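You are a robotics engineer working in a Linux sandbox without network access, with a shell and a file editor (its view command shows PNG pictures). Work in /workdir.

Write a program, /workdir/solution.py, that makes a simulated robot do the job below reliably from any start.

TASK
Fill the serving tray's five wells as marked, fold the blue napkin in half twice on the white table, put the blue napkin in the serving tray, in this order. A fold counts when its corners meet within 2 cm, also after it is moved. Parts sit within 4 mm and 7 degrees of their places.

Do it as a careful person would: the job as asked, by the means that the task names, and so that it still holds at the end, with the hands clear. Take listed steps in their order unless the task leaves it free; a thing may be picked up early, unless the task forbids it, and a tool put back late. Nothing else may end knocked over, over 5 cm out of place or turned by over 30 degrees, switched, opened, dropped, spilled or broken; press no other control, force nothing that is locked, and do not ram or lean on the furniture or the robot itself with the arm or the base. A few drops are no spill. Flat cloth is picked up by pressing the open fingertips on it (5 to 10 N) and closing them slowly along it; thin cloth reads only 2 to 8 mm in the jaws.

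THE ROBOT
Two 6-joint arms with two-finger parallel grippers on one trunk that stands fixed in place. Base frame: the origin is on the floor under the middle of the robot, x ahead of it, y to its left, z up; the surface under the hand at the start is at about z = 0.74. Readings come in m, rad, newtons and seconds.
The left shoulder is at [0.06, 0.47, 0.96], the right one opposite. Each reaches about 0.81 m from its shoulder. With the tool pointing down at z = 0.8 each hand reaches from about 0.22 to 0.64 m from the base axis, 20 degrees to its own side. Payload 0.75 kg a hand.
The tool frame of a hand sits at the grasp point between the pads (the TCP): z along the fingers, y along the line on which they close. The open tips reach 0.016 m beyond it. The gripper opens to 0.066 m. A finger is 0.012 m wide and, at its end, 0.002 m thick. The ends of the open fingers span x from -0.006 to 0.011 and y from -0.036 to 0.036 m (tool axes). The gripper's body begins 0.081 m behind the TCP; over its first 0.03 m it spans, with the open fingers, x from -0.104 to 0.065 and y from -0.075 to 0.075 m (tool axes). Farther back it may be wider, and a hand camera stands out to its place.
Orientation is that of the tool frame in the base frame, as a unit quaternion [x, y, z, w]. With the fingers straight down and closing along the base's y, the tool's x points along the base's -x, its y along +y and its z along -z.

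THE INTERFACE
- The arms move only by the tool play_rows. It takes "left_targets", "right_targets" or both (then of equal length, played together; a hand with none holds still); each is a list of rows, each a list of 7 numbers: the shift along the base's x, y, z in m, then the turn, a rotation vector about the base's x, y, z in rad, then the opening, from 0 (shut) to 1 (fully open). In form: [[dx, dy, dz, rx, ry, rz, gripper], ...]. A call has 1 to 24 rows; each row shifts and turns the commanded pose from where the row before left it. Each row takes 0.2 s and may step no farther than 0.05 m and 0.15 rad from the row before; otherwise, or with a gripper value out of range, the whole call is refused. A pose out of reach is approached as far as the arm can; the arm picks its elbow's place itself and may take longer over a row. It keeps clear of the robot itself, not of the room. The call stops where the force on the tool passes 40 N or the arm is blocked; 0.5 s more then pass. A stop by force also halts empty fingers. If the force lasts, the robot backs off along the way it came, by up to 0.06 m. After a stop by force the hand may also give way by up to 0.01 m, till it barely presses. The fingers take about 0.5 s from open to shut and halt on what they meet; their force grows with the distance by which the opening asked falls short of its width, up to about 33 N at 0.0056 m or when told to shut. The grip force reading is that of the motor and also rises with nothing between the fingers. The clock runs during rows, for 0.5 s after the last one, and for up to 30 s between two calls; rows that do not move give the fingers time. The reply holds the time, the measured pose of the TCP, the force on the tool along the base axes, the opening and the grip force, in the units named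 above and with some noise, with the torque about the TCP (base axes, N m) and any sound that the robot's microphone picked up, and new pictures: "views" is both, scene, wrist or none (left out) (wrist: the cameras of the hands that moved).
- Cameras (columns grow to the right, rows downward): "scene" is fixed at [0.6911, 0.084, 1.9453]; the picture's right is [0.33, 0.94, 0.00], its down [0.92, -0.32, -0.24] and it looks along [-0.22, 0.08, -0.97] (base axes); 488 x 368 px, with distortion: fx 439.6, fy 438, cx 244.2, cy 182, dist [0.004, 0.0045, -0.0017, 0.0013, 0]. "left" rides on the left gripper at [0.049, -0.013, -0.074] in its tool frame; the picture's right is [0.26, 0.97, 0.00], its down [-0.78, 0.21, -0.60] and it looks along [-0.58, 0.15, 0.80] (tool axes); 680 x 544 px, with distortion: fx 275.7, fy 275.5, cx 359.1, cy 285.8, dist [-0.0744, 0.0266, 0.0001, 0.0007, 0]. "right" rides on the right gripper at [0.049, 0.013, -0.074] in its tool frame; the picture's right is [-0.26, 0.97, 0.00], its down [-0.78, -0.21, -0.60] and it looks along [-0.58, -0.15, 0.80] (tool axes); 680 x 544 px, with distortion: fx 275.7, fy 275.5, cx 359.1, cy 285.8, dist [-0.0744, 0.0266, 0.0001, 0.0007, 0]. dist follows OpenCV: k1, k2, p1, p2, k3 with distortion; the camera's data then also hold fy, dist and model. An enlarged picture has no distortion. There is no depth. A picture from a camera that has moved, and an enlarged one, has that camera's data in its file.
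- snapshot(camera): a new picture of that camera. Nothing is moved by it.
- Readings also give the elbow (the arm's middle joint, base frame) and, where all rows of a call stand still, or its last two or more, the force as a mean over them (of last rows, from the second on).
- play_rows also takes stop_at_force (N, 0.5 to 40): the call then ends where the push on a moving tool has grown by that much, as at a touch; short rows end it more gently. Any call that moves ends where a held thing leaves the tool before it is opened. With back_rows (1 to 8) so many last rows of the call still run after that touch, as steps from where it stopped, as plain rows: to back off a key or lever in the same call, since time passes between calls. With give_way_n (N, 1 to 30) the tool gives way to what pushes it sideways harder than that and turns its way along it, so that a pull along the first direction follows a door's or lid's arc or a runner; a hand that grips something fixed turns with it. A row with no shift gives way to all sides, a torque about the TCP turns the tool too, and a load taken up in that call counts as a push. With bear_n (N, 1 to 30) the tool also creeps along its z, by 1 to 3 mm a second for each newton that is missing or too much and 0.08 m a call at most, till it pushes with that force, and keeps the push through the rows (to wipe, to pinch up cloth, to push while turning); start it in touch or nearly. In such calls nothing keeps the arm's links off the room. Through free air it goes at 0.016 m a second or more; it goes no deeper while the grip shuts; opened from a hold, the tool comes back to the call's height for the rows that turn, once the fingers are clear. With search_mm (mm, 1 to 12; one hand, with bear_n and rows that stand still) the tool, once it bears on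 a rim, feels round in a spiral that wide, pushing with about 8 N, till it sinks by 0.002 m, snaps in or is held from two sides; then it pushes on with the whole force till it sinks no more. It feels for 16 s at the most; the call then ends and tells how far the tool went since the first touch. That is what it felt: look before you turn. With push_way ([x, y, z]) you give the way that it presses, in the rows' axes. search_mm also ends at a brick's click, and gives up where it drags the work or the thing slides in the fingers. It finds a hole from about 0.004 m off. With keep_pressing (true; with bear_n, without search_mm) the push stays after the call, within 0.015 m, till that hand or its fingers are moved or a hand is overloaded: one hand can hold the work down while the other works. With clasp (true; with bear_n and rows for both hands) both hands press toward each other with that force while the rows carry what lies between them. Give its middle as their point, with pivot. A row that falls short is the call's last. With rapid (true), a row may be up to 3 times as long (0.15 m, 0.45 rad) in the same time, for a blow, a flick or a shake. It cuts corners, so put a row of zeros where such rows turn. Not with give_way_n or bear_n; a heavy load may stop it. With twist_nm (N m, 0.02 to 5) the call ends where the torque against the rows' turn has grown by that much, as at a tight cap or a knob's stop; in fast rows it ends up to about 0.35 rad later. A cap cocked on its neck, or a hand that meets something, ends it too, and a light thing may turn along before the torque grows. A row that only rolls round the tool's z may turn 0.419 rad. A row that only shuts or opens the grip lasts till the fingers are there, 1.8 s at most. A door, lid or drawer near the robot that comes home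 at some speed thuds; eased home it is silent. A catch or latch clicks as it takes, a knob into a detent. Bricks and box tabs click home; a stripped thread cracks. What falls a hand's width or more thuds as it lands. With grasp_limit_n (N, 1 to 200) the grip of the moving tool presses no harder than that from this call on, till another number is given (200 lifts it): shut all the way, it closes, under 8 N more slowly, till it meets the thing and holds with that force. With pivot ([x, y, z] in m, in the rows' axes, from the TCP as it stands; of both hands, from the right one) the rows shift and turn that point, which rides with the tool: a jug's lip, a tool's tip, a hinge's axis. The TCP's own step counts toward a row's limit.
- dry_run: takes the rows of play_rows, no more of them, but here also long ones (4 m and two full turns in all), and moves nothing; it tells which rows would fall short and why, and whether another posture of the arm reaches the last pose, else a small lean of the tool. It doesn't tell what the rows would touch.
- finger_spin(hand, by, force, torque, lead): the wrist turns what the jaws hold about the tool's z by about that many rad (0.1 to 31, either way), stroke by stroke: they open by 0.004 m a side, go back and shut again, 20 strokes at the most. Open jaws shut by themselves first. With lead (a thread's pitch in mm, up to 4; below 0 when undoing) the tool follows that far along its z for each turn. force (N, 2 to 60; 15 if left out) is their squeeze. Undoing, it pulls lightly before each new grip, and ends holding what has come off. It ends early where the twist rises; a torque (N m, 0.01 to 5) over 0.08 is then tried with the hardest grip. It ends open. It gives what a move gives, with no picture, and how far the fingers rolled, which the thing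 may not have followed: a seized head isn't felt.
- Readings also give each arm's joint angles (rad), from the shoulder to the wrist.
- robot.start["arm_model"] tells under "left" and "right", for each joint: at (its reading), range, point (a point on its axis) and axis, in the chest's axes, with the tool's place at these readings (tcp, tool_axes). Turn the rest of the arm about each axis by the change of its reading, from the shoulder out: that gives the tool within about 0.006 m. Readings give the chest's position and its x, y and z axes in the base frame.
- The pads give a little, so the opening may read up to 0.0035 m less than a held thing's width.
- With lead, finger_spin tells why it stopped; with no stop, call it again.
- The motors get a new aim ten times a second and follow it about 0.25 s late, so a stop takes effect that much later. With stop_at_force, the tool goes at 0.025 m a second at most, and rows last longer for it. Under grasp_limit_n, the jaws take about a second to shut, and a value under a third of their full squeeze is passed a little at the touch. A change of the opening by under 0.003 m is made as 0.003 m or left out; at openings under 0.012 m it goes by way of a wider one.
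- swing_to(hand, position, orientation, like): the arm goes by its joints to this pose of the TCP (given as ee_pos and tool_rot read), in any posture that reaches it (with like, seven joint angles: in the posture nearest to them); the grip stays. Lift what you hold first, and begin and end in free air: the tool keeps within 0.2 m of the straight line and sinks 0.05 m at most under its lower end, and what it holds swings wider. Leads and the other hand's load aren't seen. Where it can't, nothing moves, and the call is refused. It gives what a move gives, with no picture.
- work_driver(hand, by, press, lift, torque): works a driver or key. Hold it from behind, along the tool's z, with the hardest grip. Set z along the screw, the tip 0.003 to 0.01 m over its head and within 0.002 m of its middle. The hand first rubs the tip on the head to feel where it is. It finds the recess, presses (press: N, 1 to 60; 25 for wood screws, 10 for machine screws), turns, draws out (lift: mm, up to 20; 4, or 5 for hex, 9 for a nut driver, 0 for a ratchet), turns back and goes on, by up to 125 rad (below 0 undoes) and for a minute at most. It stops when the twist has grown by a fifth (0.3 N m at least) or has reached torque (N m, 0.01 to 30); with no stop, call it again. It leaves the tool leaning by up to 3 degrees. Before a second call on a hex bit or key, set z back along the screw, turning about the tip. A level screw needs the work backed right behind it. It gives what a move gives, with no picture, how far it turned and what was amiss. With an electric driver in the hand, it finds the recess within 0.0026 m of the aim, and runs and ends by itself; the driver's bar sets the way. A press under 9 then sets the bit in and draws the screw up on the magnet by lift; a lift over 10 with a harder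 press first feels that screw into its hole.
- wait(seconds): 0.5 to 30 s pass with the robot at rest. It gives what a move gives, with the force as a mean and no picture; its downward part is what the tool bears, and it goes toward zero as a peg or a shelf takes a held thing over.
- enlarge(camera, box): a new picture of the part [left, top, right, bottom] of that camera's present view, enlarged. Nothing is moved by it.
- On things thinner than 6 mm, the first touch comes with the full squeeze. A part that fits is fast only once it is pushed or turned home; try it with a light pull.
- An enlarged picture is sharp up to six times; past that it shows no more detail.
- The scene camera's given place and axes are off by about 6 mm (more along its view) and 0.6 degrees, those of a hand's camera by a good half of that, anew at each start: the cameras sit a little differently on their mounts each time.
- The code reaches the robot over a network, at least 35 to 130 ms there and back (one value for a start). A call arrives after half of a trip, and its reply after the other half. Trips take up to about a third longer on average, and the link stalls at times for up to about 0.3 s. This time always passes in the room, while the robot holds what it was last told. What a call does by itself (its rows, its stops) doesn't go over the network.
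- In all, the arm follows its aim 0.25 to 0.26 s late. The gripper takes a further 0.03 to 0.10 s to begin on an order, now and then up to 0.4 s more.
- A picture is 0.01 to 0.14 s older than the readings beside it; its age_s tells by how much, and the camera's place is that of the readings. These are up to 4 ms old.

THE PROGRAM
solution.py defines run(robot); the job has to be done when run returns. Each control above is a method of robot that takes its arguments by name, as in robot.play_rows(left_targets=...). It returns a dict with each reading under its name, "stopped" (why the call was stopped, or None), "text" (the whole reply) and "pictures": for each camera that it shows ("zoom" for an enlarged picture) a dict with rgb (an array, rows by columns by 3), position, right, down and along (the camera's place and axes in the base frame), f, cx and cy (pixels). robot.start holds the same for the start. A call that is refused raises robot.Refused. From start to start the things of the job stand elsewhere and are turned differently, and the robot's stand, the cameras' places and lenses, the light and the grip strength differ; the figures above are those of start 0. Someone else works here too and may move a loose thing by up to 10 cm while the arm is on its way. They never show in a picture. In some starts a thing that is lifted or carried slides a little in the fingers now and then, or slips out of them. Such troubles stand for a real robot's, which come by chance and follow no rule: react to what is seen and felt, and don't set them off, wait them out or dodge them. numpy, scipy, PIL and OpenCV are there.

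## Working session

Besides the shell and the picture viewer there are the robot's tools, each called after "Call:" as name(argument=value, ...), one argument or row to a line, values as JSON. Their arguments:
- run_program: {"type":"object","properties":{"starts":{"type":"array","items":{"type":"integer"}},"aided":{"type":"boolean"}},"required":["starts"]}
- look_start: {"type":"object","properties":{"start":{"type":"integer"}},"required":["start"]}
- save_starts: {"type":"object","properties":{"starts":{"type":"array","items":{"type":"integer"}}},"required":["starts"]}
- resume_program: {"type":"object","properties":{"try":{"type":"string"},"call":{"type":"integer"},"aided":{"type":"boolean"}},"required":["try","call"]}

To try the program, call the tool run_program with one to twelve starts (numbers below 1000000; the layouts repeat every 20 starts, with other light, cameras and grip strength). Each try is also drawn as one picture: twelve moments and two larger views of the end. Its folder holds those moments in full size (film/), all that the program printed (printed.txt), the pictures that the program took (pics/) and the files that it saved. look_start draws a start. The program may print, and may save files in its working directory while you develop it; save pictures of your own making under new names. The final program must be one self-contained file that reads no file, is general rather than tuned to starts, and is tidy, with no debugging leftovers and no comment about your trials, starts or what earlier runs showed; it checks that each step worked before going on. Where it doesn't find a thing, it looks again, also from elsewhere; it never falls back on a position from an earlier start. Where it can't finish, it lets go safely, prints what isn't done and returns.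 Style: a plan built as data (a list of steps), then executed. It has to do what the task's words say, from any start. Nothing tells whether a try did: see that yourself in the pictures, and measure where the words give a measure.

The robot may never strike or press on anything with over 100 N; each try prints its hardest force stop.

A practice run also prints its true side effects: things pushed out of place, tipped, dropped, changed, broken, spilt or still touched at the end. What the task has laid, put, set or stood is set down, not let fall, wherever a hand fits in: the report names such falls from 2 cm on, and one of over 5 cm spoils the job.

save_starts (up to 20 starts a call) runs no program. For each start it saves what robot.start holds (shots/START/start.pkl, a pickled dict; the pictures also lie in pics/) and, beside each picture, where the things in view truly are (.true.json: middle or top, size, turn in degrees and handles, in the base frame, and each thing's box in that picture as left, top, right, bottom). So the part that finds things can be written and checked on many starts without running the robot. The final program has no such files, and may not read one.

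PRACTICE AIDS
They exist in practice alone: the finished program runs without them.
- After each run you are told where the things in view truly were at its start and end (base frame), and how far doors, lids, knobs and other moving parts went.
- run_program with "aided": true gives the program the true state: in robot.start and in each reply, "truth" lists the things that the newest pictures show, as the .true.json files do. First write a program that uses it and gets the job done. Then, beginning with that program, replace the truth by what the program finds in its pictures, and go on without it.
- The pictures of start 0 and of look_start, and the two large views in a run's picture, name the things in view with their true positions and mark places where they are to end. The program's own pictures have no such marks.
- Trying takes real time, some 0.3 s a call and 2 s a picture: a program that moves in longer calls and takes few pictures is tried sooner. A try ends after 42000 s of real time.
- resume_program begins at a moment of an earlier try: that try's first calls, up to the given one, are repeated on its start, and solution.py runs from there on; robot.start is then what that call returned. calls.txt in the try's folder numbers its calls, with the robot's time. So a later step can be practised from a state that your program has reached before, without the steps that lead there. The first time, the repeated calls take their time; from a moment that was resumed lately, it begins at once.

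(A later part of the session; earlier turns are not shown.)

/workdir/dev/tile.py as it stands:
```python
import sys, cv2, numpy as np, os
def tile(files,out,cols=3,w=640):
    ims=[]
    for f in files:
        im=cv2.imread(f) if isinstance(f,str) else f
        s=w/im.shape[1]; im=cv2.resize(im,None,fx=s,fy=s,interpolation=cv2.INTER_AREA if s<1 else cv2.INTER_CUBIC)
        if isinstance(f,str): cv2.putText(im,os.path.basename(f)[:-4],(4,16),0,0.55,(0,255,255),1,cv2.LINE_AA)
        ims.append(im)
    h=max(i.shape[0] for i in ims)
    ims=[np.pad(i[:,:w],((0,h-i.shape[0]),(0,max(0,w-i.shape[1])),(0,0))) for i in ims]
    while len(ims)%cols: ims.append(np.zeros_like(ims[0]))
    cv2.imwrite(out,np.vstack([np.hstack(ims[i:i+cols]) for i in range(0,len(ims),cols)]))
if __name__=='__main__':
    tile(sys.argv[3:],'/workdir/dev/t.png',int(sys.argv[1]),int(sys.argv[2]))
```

```bash
cd /workdir && for s in 1 2 3 5 7 8 9 10 11 12 15 19; do echo "$s $(grep -h 'SPREAD fold1\|noses' runs/032_start$s/log.txt | tr -d '\n' | cut -c1-170)"; grep -h "^AT open\|^AT slid\|^AT shut" runs/032_start$s/log.txt | cut -c1-150 | sed 's/corners from goal//'; done; ls runs/032_start3/pics | tr '\n' ' '; cat dev/pic2.py
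```

```text
1 SPREAD fold1 372 [[2, 369, 1], [-1, 3, 1], [1, -3, 2], [-7, 365, 2]] at [527, -291] top 0.763 0.53    noses [2, 4, 5, 5, 0]
AT open tip off [-1, 1, -2]  [[157, 42, 1], [152, -324, 1], [154, -330, 2], [148, 38, 2]] top 0.761 w 55.2
AT slid tip off [-1, -1, 0]  [[45, 30, 5], [41, -334, 1], [43, -341, 2], [38, 25, 6]] top 0.765 w 55.2
AT shut tip off [0, 0, 3]  [[44, 27, 21], [41, -334, 1], [43, -340, 2], [36, 21, 21]] top 0.767 w 2.0
2 SPREAD fold1 377 [[-4, 371, 1], [0, 6, 1], [0, -6, 1], [-14, 361, 2]] at [534, -286] top 0.765 0.51    noses [2, 2, 2, 3, -1]
AT open tip off [2, 2, 0]  [[143, 45, 1], [145, -321, 1], [146, -331, 1], [138, 36, 2]] top 0.771 w 54.6
AT slid tip off [-1, 0, 0]  [[135, -7, 1], [19, -354, 1], [17, -364, 1], [127, -14, 2]] top 0.771 w 54.6
AT shut tip off [0, -2, 4]  [[135, -4, 1], [19, -353, 1], [17, -363, 1], [129, -11, 2]] top 0.772 w 2.1
3 SPREAD fold1 367 [[3, 365, 1], [0, 2, 1], [0, -2, 2], [-11, 362, 2]] at [524, -289] top 0.757 0.51    noses [0, 2, 3, 3, -1]
AT open tip off [1, 2, -1]  [[153, 38, 1], [149, -326, 1], [149, -329, 2], [140, 35, 2]] top 0.769 w 55.2
AT slid tip off [1, 0, 0]  [[105, 1, 1], [29, -351, 1], [29, -354, 2], [91, 1, 2]] top 0.778 w 55.2
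AT shut tip off [0, 0, 0]  [[106, 0, 1], [29, -351, 1], [28, -354, 2], [94, 1, 2]] top 0.765 w 2.1
5 SPREAD fold1 380 [[-19, 371, 1], [-1, 8, 1], [1, -8, 1], [-13, 357, 2]] at [524, -254] top 0.765 0.52    noses [-7, -6, -5, -1, -2]
AT open tip off [0, 0, -1]  [[139, 59, 1], [156, -304, 1], [157, -320, 1], [145, 46, 2]] top 0.769 w 55.1
AT slid tip off [0, 1, 0]  [[107, 11, 1], [23, -342, 1], [19, -358, 1], [109, -4, 2]] top 0.782 w 55.1
AT shut tip off [0, -1, 1]  [[106, 12, 1], [23, -342, 1], [19, -358, 1], [108, -3, 2]] top 0.767 w 1.9
7 SPREAD fold1 371 [[6, 368, 1], [0, 3, 1], [0, -3, 2], [-6, 363, 2]] at [523, -276] top 0.76 0.51    noses [0, 2, 3, 2, -3]
AT open tip off [1, 0, 0]  [[157, 43, 1], [149, -324, 1], [150, -328, 2], [145, 37, 2]] top 0.771 w 54.8
AT slid tip off [-1, -1, 0]  [[148, -16, 1], [14, -354, 1], [13, -358, 2], [135, -17, 2]] top 0.768 w 54.8
AT shut tip off [-3, -1, 0]  [[151, -12, 1], [8, -350, 1], [6, -352, 2], [139, -13, 2]] top 0.766 w 2.0
8 SPREAD fold1 376 [[-10, 370, 1], [1, 6, 1], [-1, -6, 1], [-12, 359, 2]] at [516, -264] top 0.764 0.51    noses [2, 3, 2, 2, -1]
AT open tip off [-1, 1, 0]  [[144, 56, 1], [154, -309, 1], [152, -320, 1], [142, 45, 2]] top 0.771 w 55.4
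AT slid tip off [0, 1, -1]  [[130, 1, 1], [20, -345, 1], [15, -355, 1], [125, -9, 2]] top 0.781 w 55.4
AT shut tip off [-3, 0, 2]  [[128, 5, 1], [20, -344, 1], [16, -353, 1], [123, -4, 2]] top 0.777 w 1.9
9 SPREAD fold1 366 [[12, 366, 1], [-6, 1, 1], [6, -1, 1], [-6, 363, 2]] at [523, -279] top 0.762 0.51    noses [3, 5, 4, 4, 2]
AT open tip off [0, 0, 0]  [[160, 39, 1], [141, -327, 1], [153, -328, 1], [144, 36, 2]] top 0.771 w 55.2
AT slid tip off [0, 0, 0]  [[148, -18, 1], [2, -352, 1], [13, -357, 1], [132, -15, 2]] top 0.77 w 55.2
AT shut tip off [-2, 2, -1]  [[148, -18, 1], [-1, -351, 1], [10, -356, 1], [116, -10, 2]] top 0.768 w 2.2
10 SPREAD fold1 386 [[-30, 375, 1], [-2, 10, 1], [2, -10, 1], [-7, 359, 1]] at [503, -302] top 0.758 0.54    noses [-13, -12, -9, -3, -1]
AT open tip off [1, 1, -1]  [[131, 58, 1], [158, -308, 1], [161, -326, 1], [154, 42, 1]] top 0.765 w 54.7
AT slid tip off [-1, -2, 1]  [[128, -1, 1], [14, -347, 1], [10, -366, 1], [141, -24, 1]] top 0.771 w 54.7
AT shut tip off [-1, -1, 2]  [[128, 1, 1], [14, -347, 1], [10, -366, 1], [142, -22, 1]] top 0.772 w 2.0
11 SPREAD fold1 366 [[4, 364, 1], [1, 2, 1], [-1, -2, 2], [-8, 359, 2]] at [525, -263] top 0.763 0.52    noses [1, 3, 5, 5, 0]
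AT open tip off [1, 1, 0]  [[156, 45, 1], [151, -317, 1], [150, -321, 2], [143, 41, 2]] top 0.763 w 54.8
AT slid tip off [-1, -1, 0]  [[57, 25, 3], [42, -333, 1], [42, -336, 2], [45, 22, 6]] top 0.761 w 54.8
AT shut tip off [0, 0, 3]  [[56, 24, 13], [42, -333, 1], [42, -336, 2], [44, 19, 18]] top 0.762 w 1.8
12 SPREAD fold1 382 [[-24, 373, 1], [0, 9, 1], [0, -9, 1], [-7, 357, 1]] at [519, -277] top 0.761 0.54    noses [-3, -5, -4, 0, 1]
AT open tip off [0, 2, 0]  [[130, 55, 1], [153, -309, 1], [153, -327, 1], [148, 38, 1]] top 0.766 w 54.6
AT slid tip off [0, -1, 0]  [[120, 4, 1], [21, -344, 1], [15, -361, 1], [130, -17, 1]] top 0.773 w 54.6
AT shut tip off [-1, 1, 2]  [[121, 5, 1], [21, -344, 1], [15, -361, 1], [130, -14, 1]] top 0.772 w 2.0
15 SPREAD fold1 371 [[0, 369, 1], [0, 3, 1], [0, -3, 1], [-10, 362, 2]] at [543, -290] top 0.756 0.51    noses [1, 3, 4, 3, -1]
AT open tip off [0, -1, -1]  [[154, 42, 1], [153, -325, 1], [153, -331, 1], [144, 36, 2]] top 0.763 w 55.4
AT slid tip off [-3, -3, -1]  [[46, 29, 4], [42, -335, 1], [42, -341, 1], [36, 22, 5]] top 0.764 w 55.4
AT shut tip off [-2, 1, 0]  [[43, 27, 17], [44, -334, 1], [43, -340, 1], [35, 20, 19]] top 0.764 w 2.0
19 SPREAD fold1 371 [[2, 368, 1], [1, 3, 1], [-1, -3, 1], [-11, 361, 2]] at [521, -290] top 0.758 0.51    noses [0, 2, 3, 3, 0]
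AT open tip off [1, 0, 0]  [[156, 43, 1], [153, -321, 1], [152, -327, 1], [143, 37, 2]] top 0.763 w 54.6
AT slid tip off [0, 0, 0]  [[60, 24, 3], [42, -333, 1], [40, -340, 1], [47, 19, 4]] top 0.762 w 54.6
AT shut tip off [0, 0, 1]  [[60, 24, 5], [42, -333, 1], [40, -340, 1], [48, 18, 12]] top 0.761 w 2.0
000_left.json 000_left.png 000_right.json 000_right.png 000_scene.json 000_scene.png 002_zoom.json 002_zoom.png 003_left.json 003_left.png 003_right.json 003_right.png 006_left.json 006_left.png 006_right.json 006_right.png 007_left.json 007_left.png 007_right.json 007_right.png 009_left.json 009_left.png 009_right.json 009_right.png 014_left.json 014_left.png 014_right.json 014_right.png 018_zoom.json 018_zoom.png 019_left.json 019_left.png 021_left.json 021_left.png 022_left.json 022_left.png 024_left.json 024_left.png 025_zoom.json 025_zoom.png """usage: pic2.py COLS WIDTH run:start:kind:call,call ... (pictures by call number, nearest at or after)"""
import sys, glob, os, cv2, numpy as np; sys.path.insert(0,'/workdir/dev')
from tile import tile
ims=[]
for a in sys.argv[3:]:
    run,starts,kind,idx=a.split(':')
    for s in starts.split(','):
        fs=sorted(glob.glob(f'/workdir/runs/{run}_start{s}/pics/*_{kind}.png'))
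        for i in map(int,idx.split(',')):
            f=[x for x in fs if int(os.path.basename(x)[:3])>=i][0]
            im=cv2.LUT(cv2.imread(f),((np.arange(256)/255)**0.8*255).astype('uint8')); cv2.putText(im,f's{s} {os.path.basename(f)[:-4]}',(4,24),0,0.8*im.shape[1]/680,(0,255,255),2,cv2.LINE_AA); ims.append(im)
tile(ims,'/workdir/dev/t.png',int(sys.argv[1]),int(sys.argv[2]))
```

```bash
cd /workdir && ls && ls runs | tail -20 && wc -l src/*.py && cat src/f_fold.py
```

```text
__pycache__
dev
pics
runs
shots
solution.py
src
start0
031_start15
031_start19
031_start2
031_start3
031_start5
031_start7
031_start8
031_start9
032_start1
032_start10
032_start11
032_start12
032_start15
032_start19
032_start2
032_start3
032_start5
032_start7
032_start8
032_start9
  249 src/a_geom.py
  425 src/b_arm.py
  139 src/c_cloth_see.py
  164 src/d_tray_see.py
  312 src/e_fill.py
  220 src/f_fold.py
   68 src/z_dev.py
 1577 total


# ---------------------------------------------------------------- folding the napkin

# A pinch: the tool's pose as the open fingertips meet the table, and how far the hand shifts while they shut.
Pinch = namedtuple("Pinch", "tool opening sweep")
X, Y = np.eye(3)[:2]
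CREASE_X = 0.364
HANGING = 0.1575


def see_napkin(body, low, high, height):
    """The napkin in an enlarged scene picture of this part of the table, taken to lie at this height."""
    view = body.scene_view(grid([low[0], high[0]], [low[1], high[1]], [TABLE_Z]))
    return Cloth(view, TABLE_Z + height, (np.subtract(low, 0.06), np.add(high, 0.06)))


def on_table(point):
    return np.r_[point[:2], TABLE_Z]


def border(outline, point, outward, width=0.008):
    """The outline's outermost place on the line through the point."""
    offsets = outline - point
    reach = offsets[abs(offsets @ np.cross(UP, outward)) < width] @ outward
    if not len(reach):
        raise Trouble("the napkin's border is hidden")
    return point + outward * np.median(reach[reach > reach.max() - 0.006])


def scooping(tip, way, lean, opening):
    """The tool with one finger under the other and the lower one's tip at this point, leant to point along the heading way."""
    tilt = turn(np.cross(level(way), UP) * lean)
    return tip_at(tip + tilt @ level(way) * opening / 2, tilt @ pointing_down(way - np.pi / 2))


def lower_tip(arm):
    return apply(arm.tool, TIP - Y * arm.width / 2)


def nip(anchor, outward, opening, lean=0.0):
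    """A pinch in which one finger stays on the cloth at the anchor and the other one sweeps the border up against it."""
    axes = pointing_down(heading(outward) - np.pi / 2, lean)
    return Pinch(tip_at(on_table(anchor) + outward * opening / 2 + UP * 0.006 * np.sin(lean), axes), opening, -outward * opening / 2)


def pinch(body, edges, pinches, force, hover):
    """Takes the hands' bearings from the edges, presses the open fingertips on the cloth and shuts them along it."""
    openings = {arm: each.opening for arm, each in pinches.items()}
    overs = {arm: arm.leaning(raised(each.tool @ pose(-0.05 * UP), 0.045), each.tool[:3, 1], 0.006) for arm, each in pinches.items()}
    body.travel({arm: [cruising(arm, arm.tool), over] for arm, over in overs.items()}, openings, views="wrist")
    goals = {}
    for arm, each in pinches.items():
        arm.take_bearings(body.hand_view(arm), lambda eye: edges)
        out = level(arm.bearing(each.tool[:3, 3]))
        give = np.r_[-(0.0015 + 0.00045 * force) * out, 0.016 * np.cross(UP, out)]
        goals[arm] = raised(nudged(each.tool, give, apply(each.tool, TIP)), hover)
    body.travel(goals)
    for arm, goal in goals.items(): note("hover", arm.name, 1e3 * (apply(arm.tool, TIP) - apply(goal, TIP)), np.degrees(gap(goal, arm.tool)[3:]))
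    body.play({arm: [arm.reading_for(goal)] * (6 + int(hover / 0.003)) for arm, goal in goals.items()}, bear_n=force, push_way=DOWN, views="wrist")
    for arm, each in pinches.items(): note("pressed", arm.name, 1e3 * (apply(arm.tool, TIP) - apply(each.tool, TIP)), np.degrees(gap(each.tool, arm.tool)[3:]))
    widths = {arm: [*np.linspace(opening, 0.013, 11)[1:], 0.0, 0.0, 0.0, 0.0] for arm, opening in openings.items()}
    ways = {arm: [pose(arm.aim[:3, 3] + each.sweep * (1 - width / each.opening), arm.aim) for width in widths[arm]]
            for arm, each in pinches.items()}
    body.play(ways, widths, bear_n=force, push_way=DOWN, views="wrist")
    for arm, each in pinches.items(): note("closed", arm.name, 1e3 * (apply(arm.tool, TIP) - apply(each.tool, TIP) - each.sweep), "WIDTH", round(1e3 * arm.width, 1))
    nap("closed")


def let_go(body, arm, outward, opening, wipe=0.0):
    """Opens the hand so that the finger on the cloth's side stays and the held tail can fall outward; then lifts it."""
    apart = arm.tool[:3, 1] * np.sign(arm.tool[:3, 1] @ outward)
    widths = np.linspace(0.014, opening, 4)
    tools = [pose(arm.tool[:3, 3] + apart * width / 2, arm.tool) for width in widths]
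    body.play({arm: [arm.reading_for(tool) for tool in tools]}, {arm: widths}, views="wrist")
    nap("opened")
    away = pose(tools[-1][:3, 3] + outward * wipe + UP * (0.004 + wipe / 3), arm.tool)
    body.move({arm: [arm.leaning(raised(away, height), spare=0.004) for height in (0.0, 0.03, 0.08)]}, step=0.02, views="wrist")


def fold_once(body, cloth, weave, left_y):
    """Hangs the napkin by the middles of its sides and lays it down doubled, with the crease toward the robot.

    The left hand turns its wrist over on the way, and stays with its lower finger under the crease's end at left_y.
    """
    left, right = body.left, body.right
    points = {left: apply(weave.frame, weave.at(V["shift"], HALF_SIDE - 0.024)), right: apply(weave.frame, weave.at(0, 0.018 - HALF_SIDE))}
    line = points[left] - points[right]
    spots = {}
    for arm, point in points.items():
        tool = tip_at(point, pointing_down(heading(line * arm.hand)))
        spots[arm] = arm.leaning(tool, tool[:3, 1], 0.012)
    pinch(body, cloth.edges, {left: Pinch(spots[left], V["opening1"], 0), right: Pinch(spots[right], 0.047, 0)}, 4, 0.01)
    origin = flat(points[left], heading(line) - np.pi / 2)

    def hands(frame):
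        return {arm: arm.leaning(frame @ inverse(origin) @ spot, spare=0.012) for arm, spot in spots.items()}

    def above(ahead, height, roll=0.0):
        return pose([CREASE_X + ahead, left_y, TABLE_Z + height] + left.shift * [1, 1, 0], turn(-Y * roll))

    body.travel({arm: raised(arm.tool, 0.04) for arm in spots}, step=0.02, views="wrist")
    if min(arm.width for arm in spots) < 0.0012:
        raise Trouble("a pinch did not catch the napkin")
    run = 1.18 * HANGING + 0.03
    top, start = pose(origin[:3, 3] - 0.02 * X + UP * (HANGING + 0.024), origin), above(run, HANGING + 0.024, 0.13)
    poses = [hands(frame) for frame in [between(origin, top, 0.5), top] + [between(top, start, k / 4) for k in range(1, 5)]]
    body.move({arm: [each[arm] for each in poses] for arm in spots}, step=0.025, rest=2)
    nap("hanging")
    frames = [start]
    for frame in (above(run / 2 + 0.015, HANGING / 2 + 0.02, 0.2), above(0.03, 0.018, 0.26), above(0, 0.009, 0.26)):
        frames += straight(frames[-1], frame, 0.018)
    poses = [hands(frame) for frame in frames]
    tips = np.array([apply(each[left], TIP) for each in poses])
    last = left.reading_for(scooping(tips[-1], SCOOP_WAYS[0], np.radians(44), 0), -1)
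    tips += np.linspace(apply(left.aim, TIP) - tips[0], apply(last, TIP) - tips[-1], len(tips))
    wrist = left.angles_for(last, -1)[3:]
    way = left.wrist_way(left.angles_for(left.aim), [wrist[0], 0.2, wrist[2]], [tips[0]] * 10)
    body.play({left: way + way[-1:]})
    over = left.wrist_way(left.angles_for(way[-1], 1), [wrist[0], -0.2, wrist[2]], [tips[0]] * 2)[-1]
    body.swing(left, over, -1)
    nap("swung")
    way = left.wrist_way(left.angles_for(over, -1), wrist, tips[1:])
    body.play({left: way + way[-1:], right: [right.reading_for(each[right]) for each in poses[1:]]}, views="wrist")
    nap("laid")
    if left.angles[4] > 0:
        raise Trouble("the left wrist did not stay turned over")
    body.move({right: raised(right.tool, 0.003)}, {right: 0.02}, rest=1)
    away = [hands(above(*place))[right] for place in ((-0.022, 0.02, 0.13), (-0.03, 0.05), (-0.02, 0.1))]
    body.move({right: away + [pose([0.27, -0.36, 0.96], pointing_down(0.6))]}, step=0.025)


SCOOP_WAYS = np.radians([-42, -50, -86])
SCOOP_LEAN, SCOOP_OPENING, HOLD_LEAN = np.radians(57), 0.055, np.radians(47)


def strip_frame(strip, weave):
    """The napkin's frame as it lies for the upper layer after the first fold."""
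    frame, sides = strip.box()
    guess = frame @ pose([sides[0] / 2 - HALF_SIDE - 0.004, 0, 0])
    return weave.top_layer(strip, guess, lambda threads: threads[:, 0] > 0.05)


def take_open_corner(body, weave, frame):
    """Slides the left hand's lower finger along under the strip's end and shuts on both layers near the open corner."""
    arm, opening = body.left, SCOOP_OPENING
    first, (plough, last) = SCOOP_WAYS[0], SCOOP_WAYS[1:] + heading(frame[:3, 0])
    start = lower_tip(arm)
    low = on_table(start) + UP * V["low"] + 0.006 * level(first)
    goal = on_table(apply(frame, weave.at(HALF_SIDE - V["from"], HALF_SIDE - V["depth"]))) + UP * V["low"]
    widths = np.linspace(0.0, opening, 6)[1:]
    tools = [scooping(start + (low - start) * share, first, np.radians(44) + np.radians(13) * share ** 2, opening * share) for share in widths / opening]
    body.play({arm: [arm.reading_for(tool) for tool in tools + tools[-1:]]}, {arm: [0.0, *np.maximum(widths, 0.013)]}, views="wrist")
    state("open", arm, low, frame)
    arm.correct()
    turned = low + 0.3 * (goal - low) + 0.35 * frame[:3, 1] * ((goal - low) @ frame[:3, 1])
    body.glide(arm, [scooping(low + share * (turned - low), first + share * (plough - first), SCOOP_LEAN, opening) for share in np.linspace(0.2, 1, 5)]
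               + [scooping((turned + goal) / 2, plough, SCOOP_LEAN, opening), scooping(goal, plough, SCOOP_LEAN, opening)], 0.008, views="wrist")
    state("slid", arm, goal, frame)
    body.glide(arm, [scooping(goal, way, SCOOP_LEAN, opening) for way in np.linspace(plough, last, 8)[1:]], 0.01, views="wrist")
    state("round", arm, goal, frame)
    widths, shares = [*np.linspace(opening, 0.013, 5)[1:], 0.0, 0.0, 0.0], [0.3, 0.55, 0.8, 1, 1, 1, 1]
    tools = [scooping(goal + UP * share * (0.011 - V["low"]), last, SCOOP_LEAN + share * (HOLD_LEAN - SCOOP_LEAN), width) for share, width in zip(shares, widths)]
    body.play({arm: [arm.reading_for(tool) for tool in tools]}, {arm: widths}, views="wrist")
    state("shut", arm, goal, frame)


def fold_again(body, weave, frame):
    """With the open corner in the left hand, nips the closed one with the right and lays that end on the other."""
    left, right = body.left, body.right
    strip = see_napkin(body, (0.28, -0.34), (0.6, 0.14), 0.0035)
    frame = weave.top_layer(strip, frame, lambda threads: threads[:, 0] > 0.05)
    across, along = frame[:3, 0], frame[:3, 1]
    nose = border(strip.outline, apply(frame, weave.at(0, HALF_SIDE - 0.045)), -across, 0.015)
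    corner = nose + 0.045 * along
    local = apply(inverse(frame), strip.edges.points)
    edges = strip.edges[(local[:, 0] > 0.05) & (np.linalg.norm(strip.edges.points - lower_tip(left), axis=1) > 0.06)]
    state("seen", left, apply(frame, weave.at(HALF_SIDE, HALF_SIDE)), frame); note("nose in frame", 1e3 * apply(inverse(frame), nose))
    outward = level(heading(along) + np.radians(V["yaw"]))
    pinch(body, edges, {right: nip(corner + V["nip"][0] * across - V["nip"][1] * along, outward, V["nip"][2], np.radians(44))}, 3, 0.016)
    tips = {arm: on_table(apply(arm.tool, TIP)) for arm in (left, right)}
    held = apply(frame, weave.at(HALF_SIDE, HALF_SIDE)) - tips[left]
    origin = flat(tips[left], heading(across))
    holds = {arm: inverse(origin) @ tip_at(tips[arm] + (arm is right) * V["slack"] * across, arm.tool) for arm in tips}

    def carry(frames, step, **options):
        body.travel({arm: [arm.leaning(each @ hold, spare=0.004) for each in frames] for arm, hold in holds.items()}, step=step, **options)
        hands(body)

    carry([origin @ pose([0, 0, 0.05])], 0.02, views="wrist")
    spread("lifted", frame)
    if min(left.width, right.width) < 0.001:
        raise Trouble("a corner was not caught")
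    top = pose([origin[0, 3], V["top_y"] + left.shift[1], TABLE_Z + V["top_h"]])
    carry([origin @ pose([0, 0.01, 0.11]), top], 0.025, views="both")
    drawn = see_napkin(body, (0.28, -0.16), (0.6, 0.2), 0.0035)
    far_end = drawn.outline[drawn.outline[:, 1] < drawn.outline[:, 1].min() + 0.06]
    guess = flat([far_end[:, 0].max() - HALF_SIDE - 0.003, far_end[:, 1].min() + HALF_SIDE + 0.005], 0.0)
    moved = weave.top_layer(drawn, guess, lambda threads: (threads[:, 0] > 0.05) & (threads[:, 1] < -0.06))
    edges = strip.edges[(local[:, 0] > 0.04) & (local[:, 1] < -0.07)].moved(moved @ inverse(frame))

    def laid(back, height):
        end = apply(moved, weave.at(HALF_SIDE, -HALF_SIDE))
        return flat(end, heading(moved[:3, 0])) @ pose([-held @ across + V["aside"], V["tail"] + back, height])

    state("drawn", left, apply(moved, weave.at(HALF_SIDE, -HALF_SIDE)), moved)
    carry([top @ pose([0, -0.045, -0.012]), laid(0.075, V["mid_h"]), laid(0.035, 0.07)], 0.02, views="both")
    slid = left.take_bearings(body.hand_view(left), lambda eye: edges, 0.006, 25)
    moved = moved if slid is None else slid @ moved
    state("low", left, apply(moved, weave.at(HALF_SIDE, -HALF_SIDE)), moved)
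    carry([laid(0.012, 0.033), laid(0, V["lay_h"])], 0.012, views="both")
    state("laid", left, apply(moved, weave.at(HALF_SIDE, -HALF_SIDE)), moved)
    let_go(body, right, -moved[:3, 1], V["open_r"], V["wipe"])
    body.move({right: pose(PARKS["right"][0], pointing_down(-0.3))})
    spread("right off", moved)
    let_go(body, left, -moved[:3, 1], 0.046, V["wipe"])
    spread("left off", moved)
    over = pose([0.36, 0.25, 1.0], pointing_down(-1.6))
    body.swing(left, left.reading_for(over, 1), 1)
    park(body, [left])
```

```bash
cd /workdir && cat dev/e16.py && cat src/z_dev.py
```

```text
STARTS = [1, 2, 3, 5, 7, 8, 9, 10, 11, 12, 15, 19]
def move_test(body, kind, high, tag):
    L = body.left
    c = see_napkin(body, (0.28, -0.16), (0.62, 0.22), 0.008); spread("before " + tag); frame, sides = c.box(); note("stack", ints(frame[:2, 3]), ints(sides))
    out = frame[:3, 1]; nose = border(c.outline, frame[:3, 3], out, 0.03)
    edges = c.edges[(c.edges.points - nose) @ out < -0.05]
    if kind == "wide": p = Pinch(tip_at(on_table(nose - 0.02 * out), pointing_down(heading(-out))), 0.064, 0)
    else: p = nip(nose - kind * out, out, min(0.064, kind + 0.018))
    pinch(body, edges, {L: p}, 4, 0.022)
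    spot = on_table(apply(L.tool, TIP)); axes = L.tool[:3, :3]
    def at(s, h): return L.leaning(tip_at(spot + s * out + UP * h, axes), spare=0.008)
    if high < 0.15:
        body.travel({L: [at(0.005, 0.03), at(0.015, high)]}, step=0.015, views="both"); spread("up"); body.scene_view(grid([0.28, 0.62], [-0.1, 0.25], [TABLE_Z]))
        body.travel({L: [at(0.03, high), at(0.05, 0.03), at(0.055, 0.012)]}, step=0.012, views="both")
    else:
        body.travel({L: [at(-0.01, 0.06), at(-0.08, high)]}, step=0.025, views="both"); spread("up")
        body.travel({L: [at(-0.24, high)]}, step=0.025, views="both"); body.scene_view(grid([0.28, 0.62], [-0.25, 0.1], [TABLE_Z]))
        body.travel({L: [at(-0.225, 0.165), at(-0.13, 0.09), at(-0.06, 0.03), at(-0.04, 0.012)]}, step=0.018, views="both")
    spread("down"); let_go(body, L, out, 0.045); park(body, [L]); spread("after " + tag)
def trial(robot):
    s = start_number(); body = Body(Spy(robot)); k = STARTS.index(s)
    V.update({"shift": (0.0, -0.0075)[k % 2], "opening1": (0.047, 0.062)[k % 2], "low": (0.007, 0.009)[k // 2 % 2], "from": 0.042, "depth": 0.023,
              "yaw": (31, 31, 36)[k % 3], "nip": ((0.016, 0.024, 0.045), (0.012, 0.018, 0.040), (0.018, 0.016, 0.036))[k % 3], "slack": 0.002,
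              "top_y": 0.14, "top_h": 0.19, "mid_h": (0.12, 0.105)[k // 6], "aside": 0.0, "tail": 0.036, "lay_h": 0.014, "open_r": 0.04, "wipe": (0.0, 0.02)[k // 3 % 2]})
    say("VARIANT", V)
    park(body, body.arms.values())
    cloth = see_napkin(body, (0.24, -0.34), (0.72, 0.24), 0.0015); weave = Weave(cloth); map_truth(weave)
    fold_once(body, cloth, weave, 0.045)
    strip = see_napkin(body, (0.28, -0.34), (0.6, 0.14), 0.0035); frame = strip_frame(strip, weave); spread("fold1", frame)
    note("noses", [ints(apply(inverse(frame), border(strip.outline, apply(frame, weave.at(0, y)), -frame[:3, 0], 0.015))[0]) for y in (0.12, 0.06, 0, -0.06, -0.14)])
    take_open_corner(body, weave, frame)
    fold_again(body, weave, frame)
    kind = (0.04, 0.03, "wide")[k // 2 % 3]; say("KIND", kind)
    move_test(body, kind, 0.07, "low")
    move_test(body, kind, 0.21, "high")
    see_napkin(body, (0.28, -0.16), (0.62, 0.22), 0.008)


# ---- development aids
import time, os, pickle
np.set_printoptions(precision=1, suppress=True, linewidth=200)
T0 = time.time()
CALLS = [0]
TRUTH = {}
LOG = open("log.txt", "w") if "runs" in os.getcwd() else None
def say(*a): print(*a, file=LOG, flush=True)
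def note(*a): say("   ", *a)
def trace(body, reply, plans):
    odd = [l for l in reply["text"].split("\n") if not l.startswith(("left_", "right_", "chest", "t:")) and "joints allow" not in l]
    o = f'[{CALLS[0]}] t={reply["t"]:.1f} ({time.time()-T0:.0f})'
    for arm in plans: o += f' | {arm.name[0]} {1e3*arm.tool[:3,3]} e{1e3*gap(arm.aim,arm.reading)[:3]} F{arm.force.round()} w{1e3*arm.width:.1f}'
    say(o, *odd, reply["stopped"] or "")
class Spy:
    def __init__(s, robot):
        s._r = robot; s.start = robot.start; s.Refused = robot.Refused; s.log = [("start", {}, robot.start)]; s._see(robot.start)
    def _see(s, r):
        seen = set()
        for t in r.get("truth") or []:
            if t["name"] not in seen: TRUTH[t["name"]] = t; seen.add(t["name"])
    def __getattr__(s, name):
        def call(**k):
            r = getattr(s._r, name)(**k); CALLS[0] += 1; s._see(r)
            if LOG: pickle.dump((name, k, {a: b for a, b in r.items() if a != "pictures"}), open("calls.pkl", "ab"))
            return r
        return call
def nap(tag=""):
    t = TRUTH.get("blue napkin")
    if t is None: return
    c = np.array(t["own_corners"]); d = lambda i, j: round(1e3 * np.linalg.norm(c[i] - c[j]))
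    say("    NAPKIN", tag, (1e3 * c).round().astype(int).tolist(), t["top_z"], t["lies_open"], "d03 d12 d01 d23 d02 d13", d(0, 3), d(1, 2), d(0, 1), d(2, 3), d(0, 2), d(1, 3)); return c
def start_number():
    import re
    return int(re.search(r"start(\d+)", os.getcwd()).group(1))
V = {}
SEEN = [np.eye(3)[:2]]
def corners(): return np.array(TRUTH["blue napkin"]["own_corners"])
def seen_corners():
    c = corners(); return np.c_[np.c_[c[:, :2], np.ones(4)] @ SEEN[0].T, c[:, 2]]
def similar(a, b):
    a, b = a @ [1, 1j], b @ [1, 1j]; k = np.vdot(a - a.mean(), b - b.mean()) / np.vdot(a - a.mean(), a - a.mean()); t = b.mean() - k * a.mean()
    return np.array([[k.real, -k.imag, t.real], [k.imag, k.real, t.imag]])
def map_truth(weave):
    if not TRUTH: return
    seen = apply(weave.frame, weave.at(HALF_SIDE * np.array([-1, -1, 1, 1]), HALF_SIDE * np.array([1, -1, -1, 1])))[:, :2]
    SEEN[0] = similar(corners()[:, :2], seen)
    note("truth map residual", 1e3 * (seen_corners()[:, :2] - seen).ravel())
def ints(x): return np.round(1e3 * np.asarray(x)).astype(int).tolist()
def state(tag, arm, goal, frame):
    if not TRUTH: return
    axes = frame[:3, :3].T
    say("AT", tag, "tip off", ints(axes @ (lower_tip(arm) - goal)), "corners from goal", ints((seen_corners() - on_table(goal)) @ axes.T), "top", TRUTH["blue napkin"]["top_z"], "w", round(1e3 * arm.width, 1))
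def spread(tag, frame=np.eye(4)):
    if not TRUTH: return
    c = seen_corners(); w = np.linalg.norm(c[:, None] - c, axis=2).max()
    say("SPREAD", tag, round(1e3 * w), ints((c - on_table(c[1:3].mean(0))) @ frame[:3, :3]), "at", ints(c[1:3].mean(0)[:2]), "top", TRUTH["blue napkin"]["top_z"], TRUTH["blue napkin"]["lies_open"])
def hands(body):
    B = np.r_[HAND_BOXES, [[[-0.027, -0.06, -0.068], [0.027, 0.06, -0.04]]]]; P = np.concatenate([grid(*np.linspace(lo, hi, 5).T) for lo, hi in B]); a, b = body.left.tool, body.right.tool
    note("hands", round(1e3 * min(box_distance(apply(inverse(a) @ b, P), B), box_distance(apply(inverse(b) @ a, P), B))), ints(apply(b, TIP) - apply(a, TIP)), np.degrees(body.left.angles[3:]).round(), np.degrees(body.right.angles[3:]).round())
def run(robot):
    try: trial(robot)
    except Trouble as t: say("TROUBLE", t)
    except Exception:
        import traceback; say("CRASH", traceback.format_exc())
        if LOG is None: raise
```

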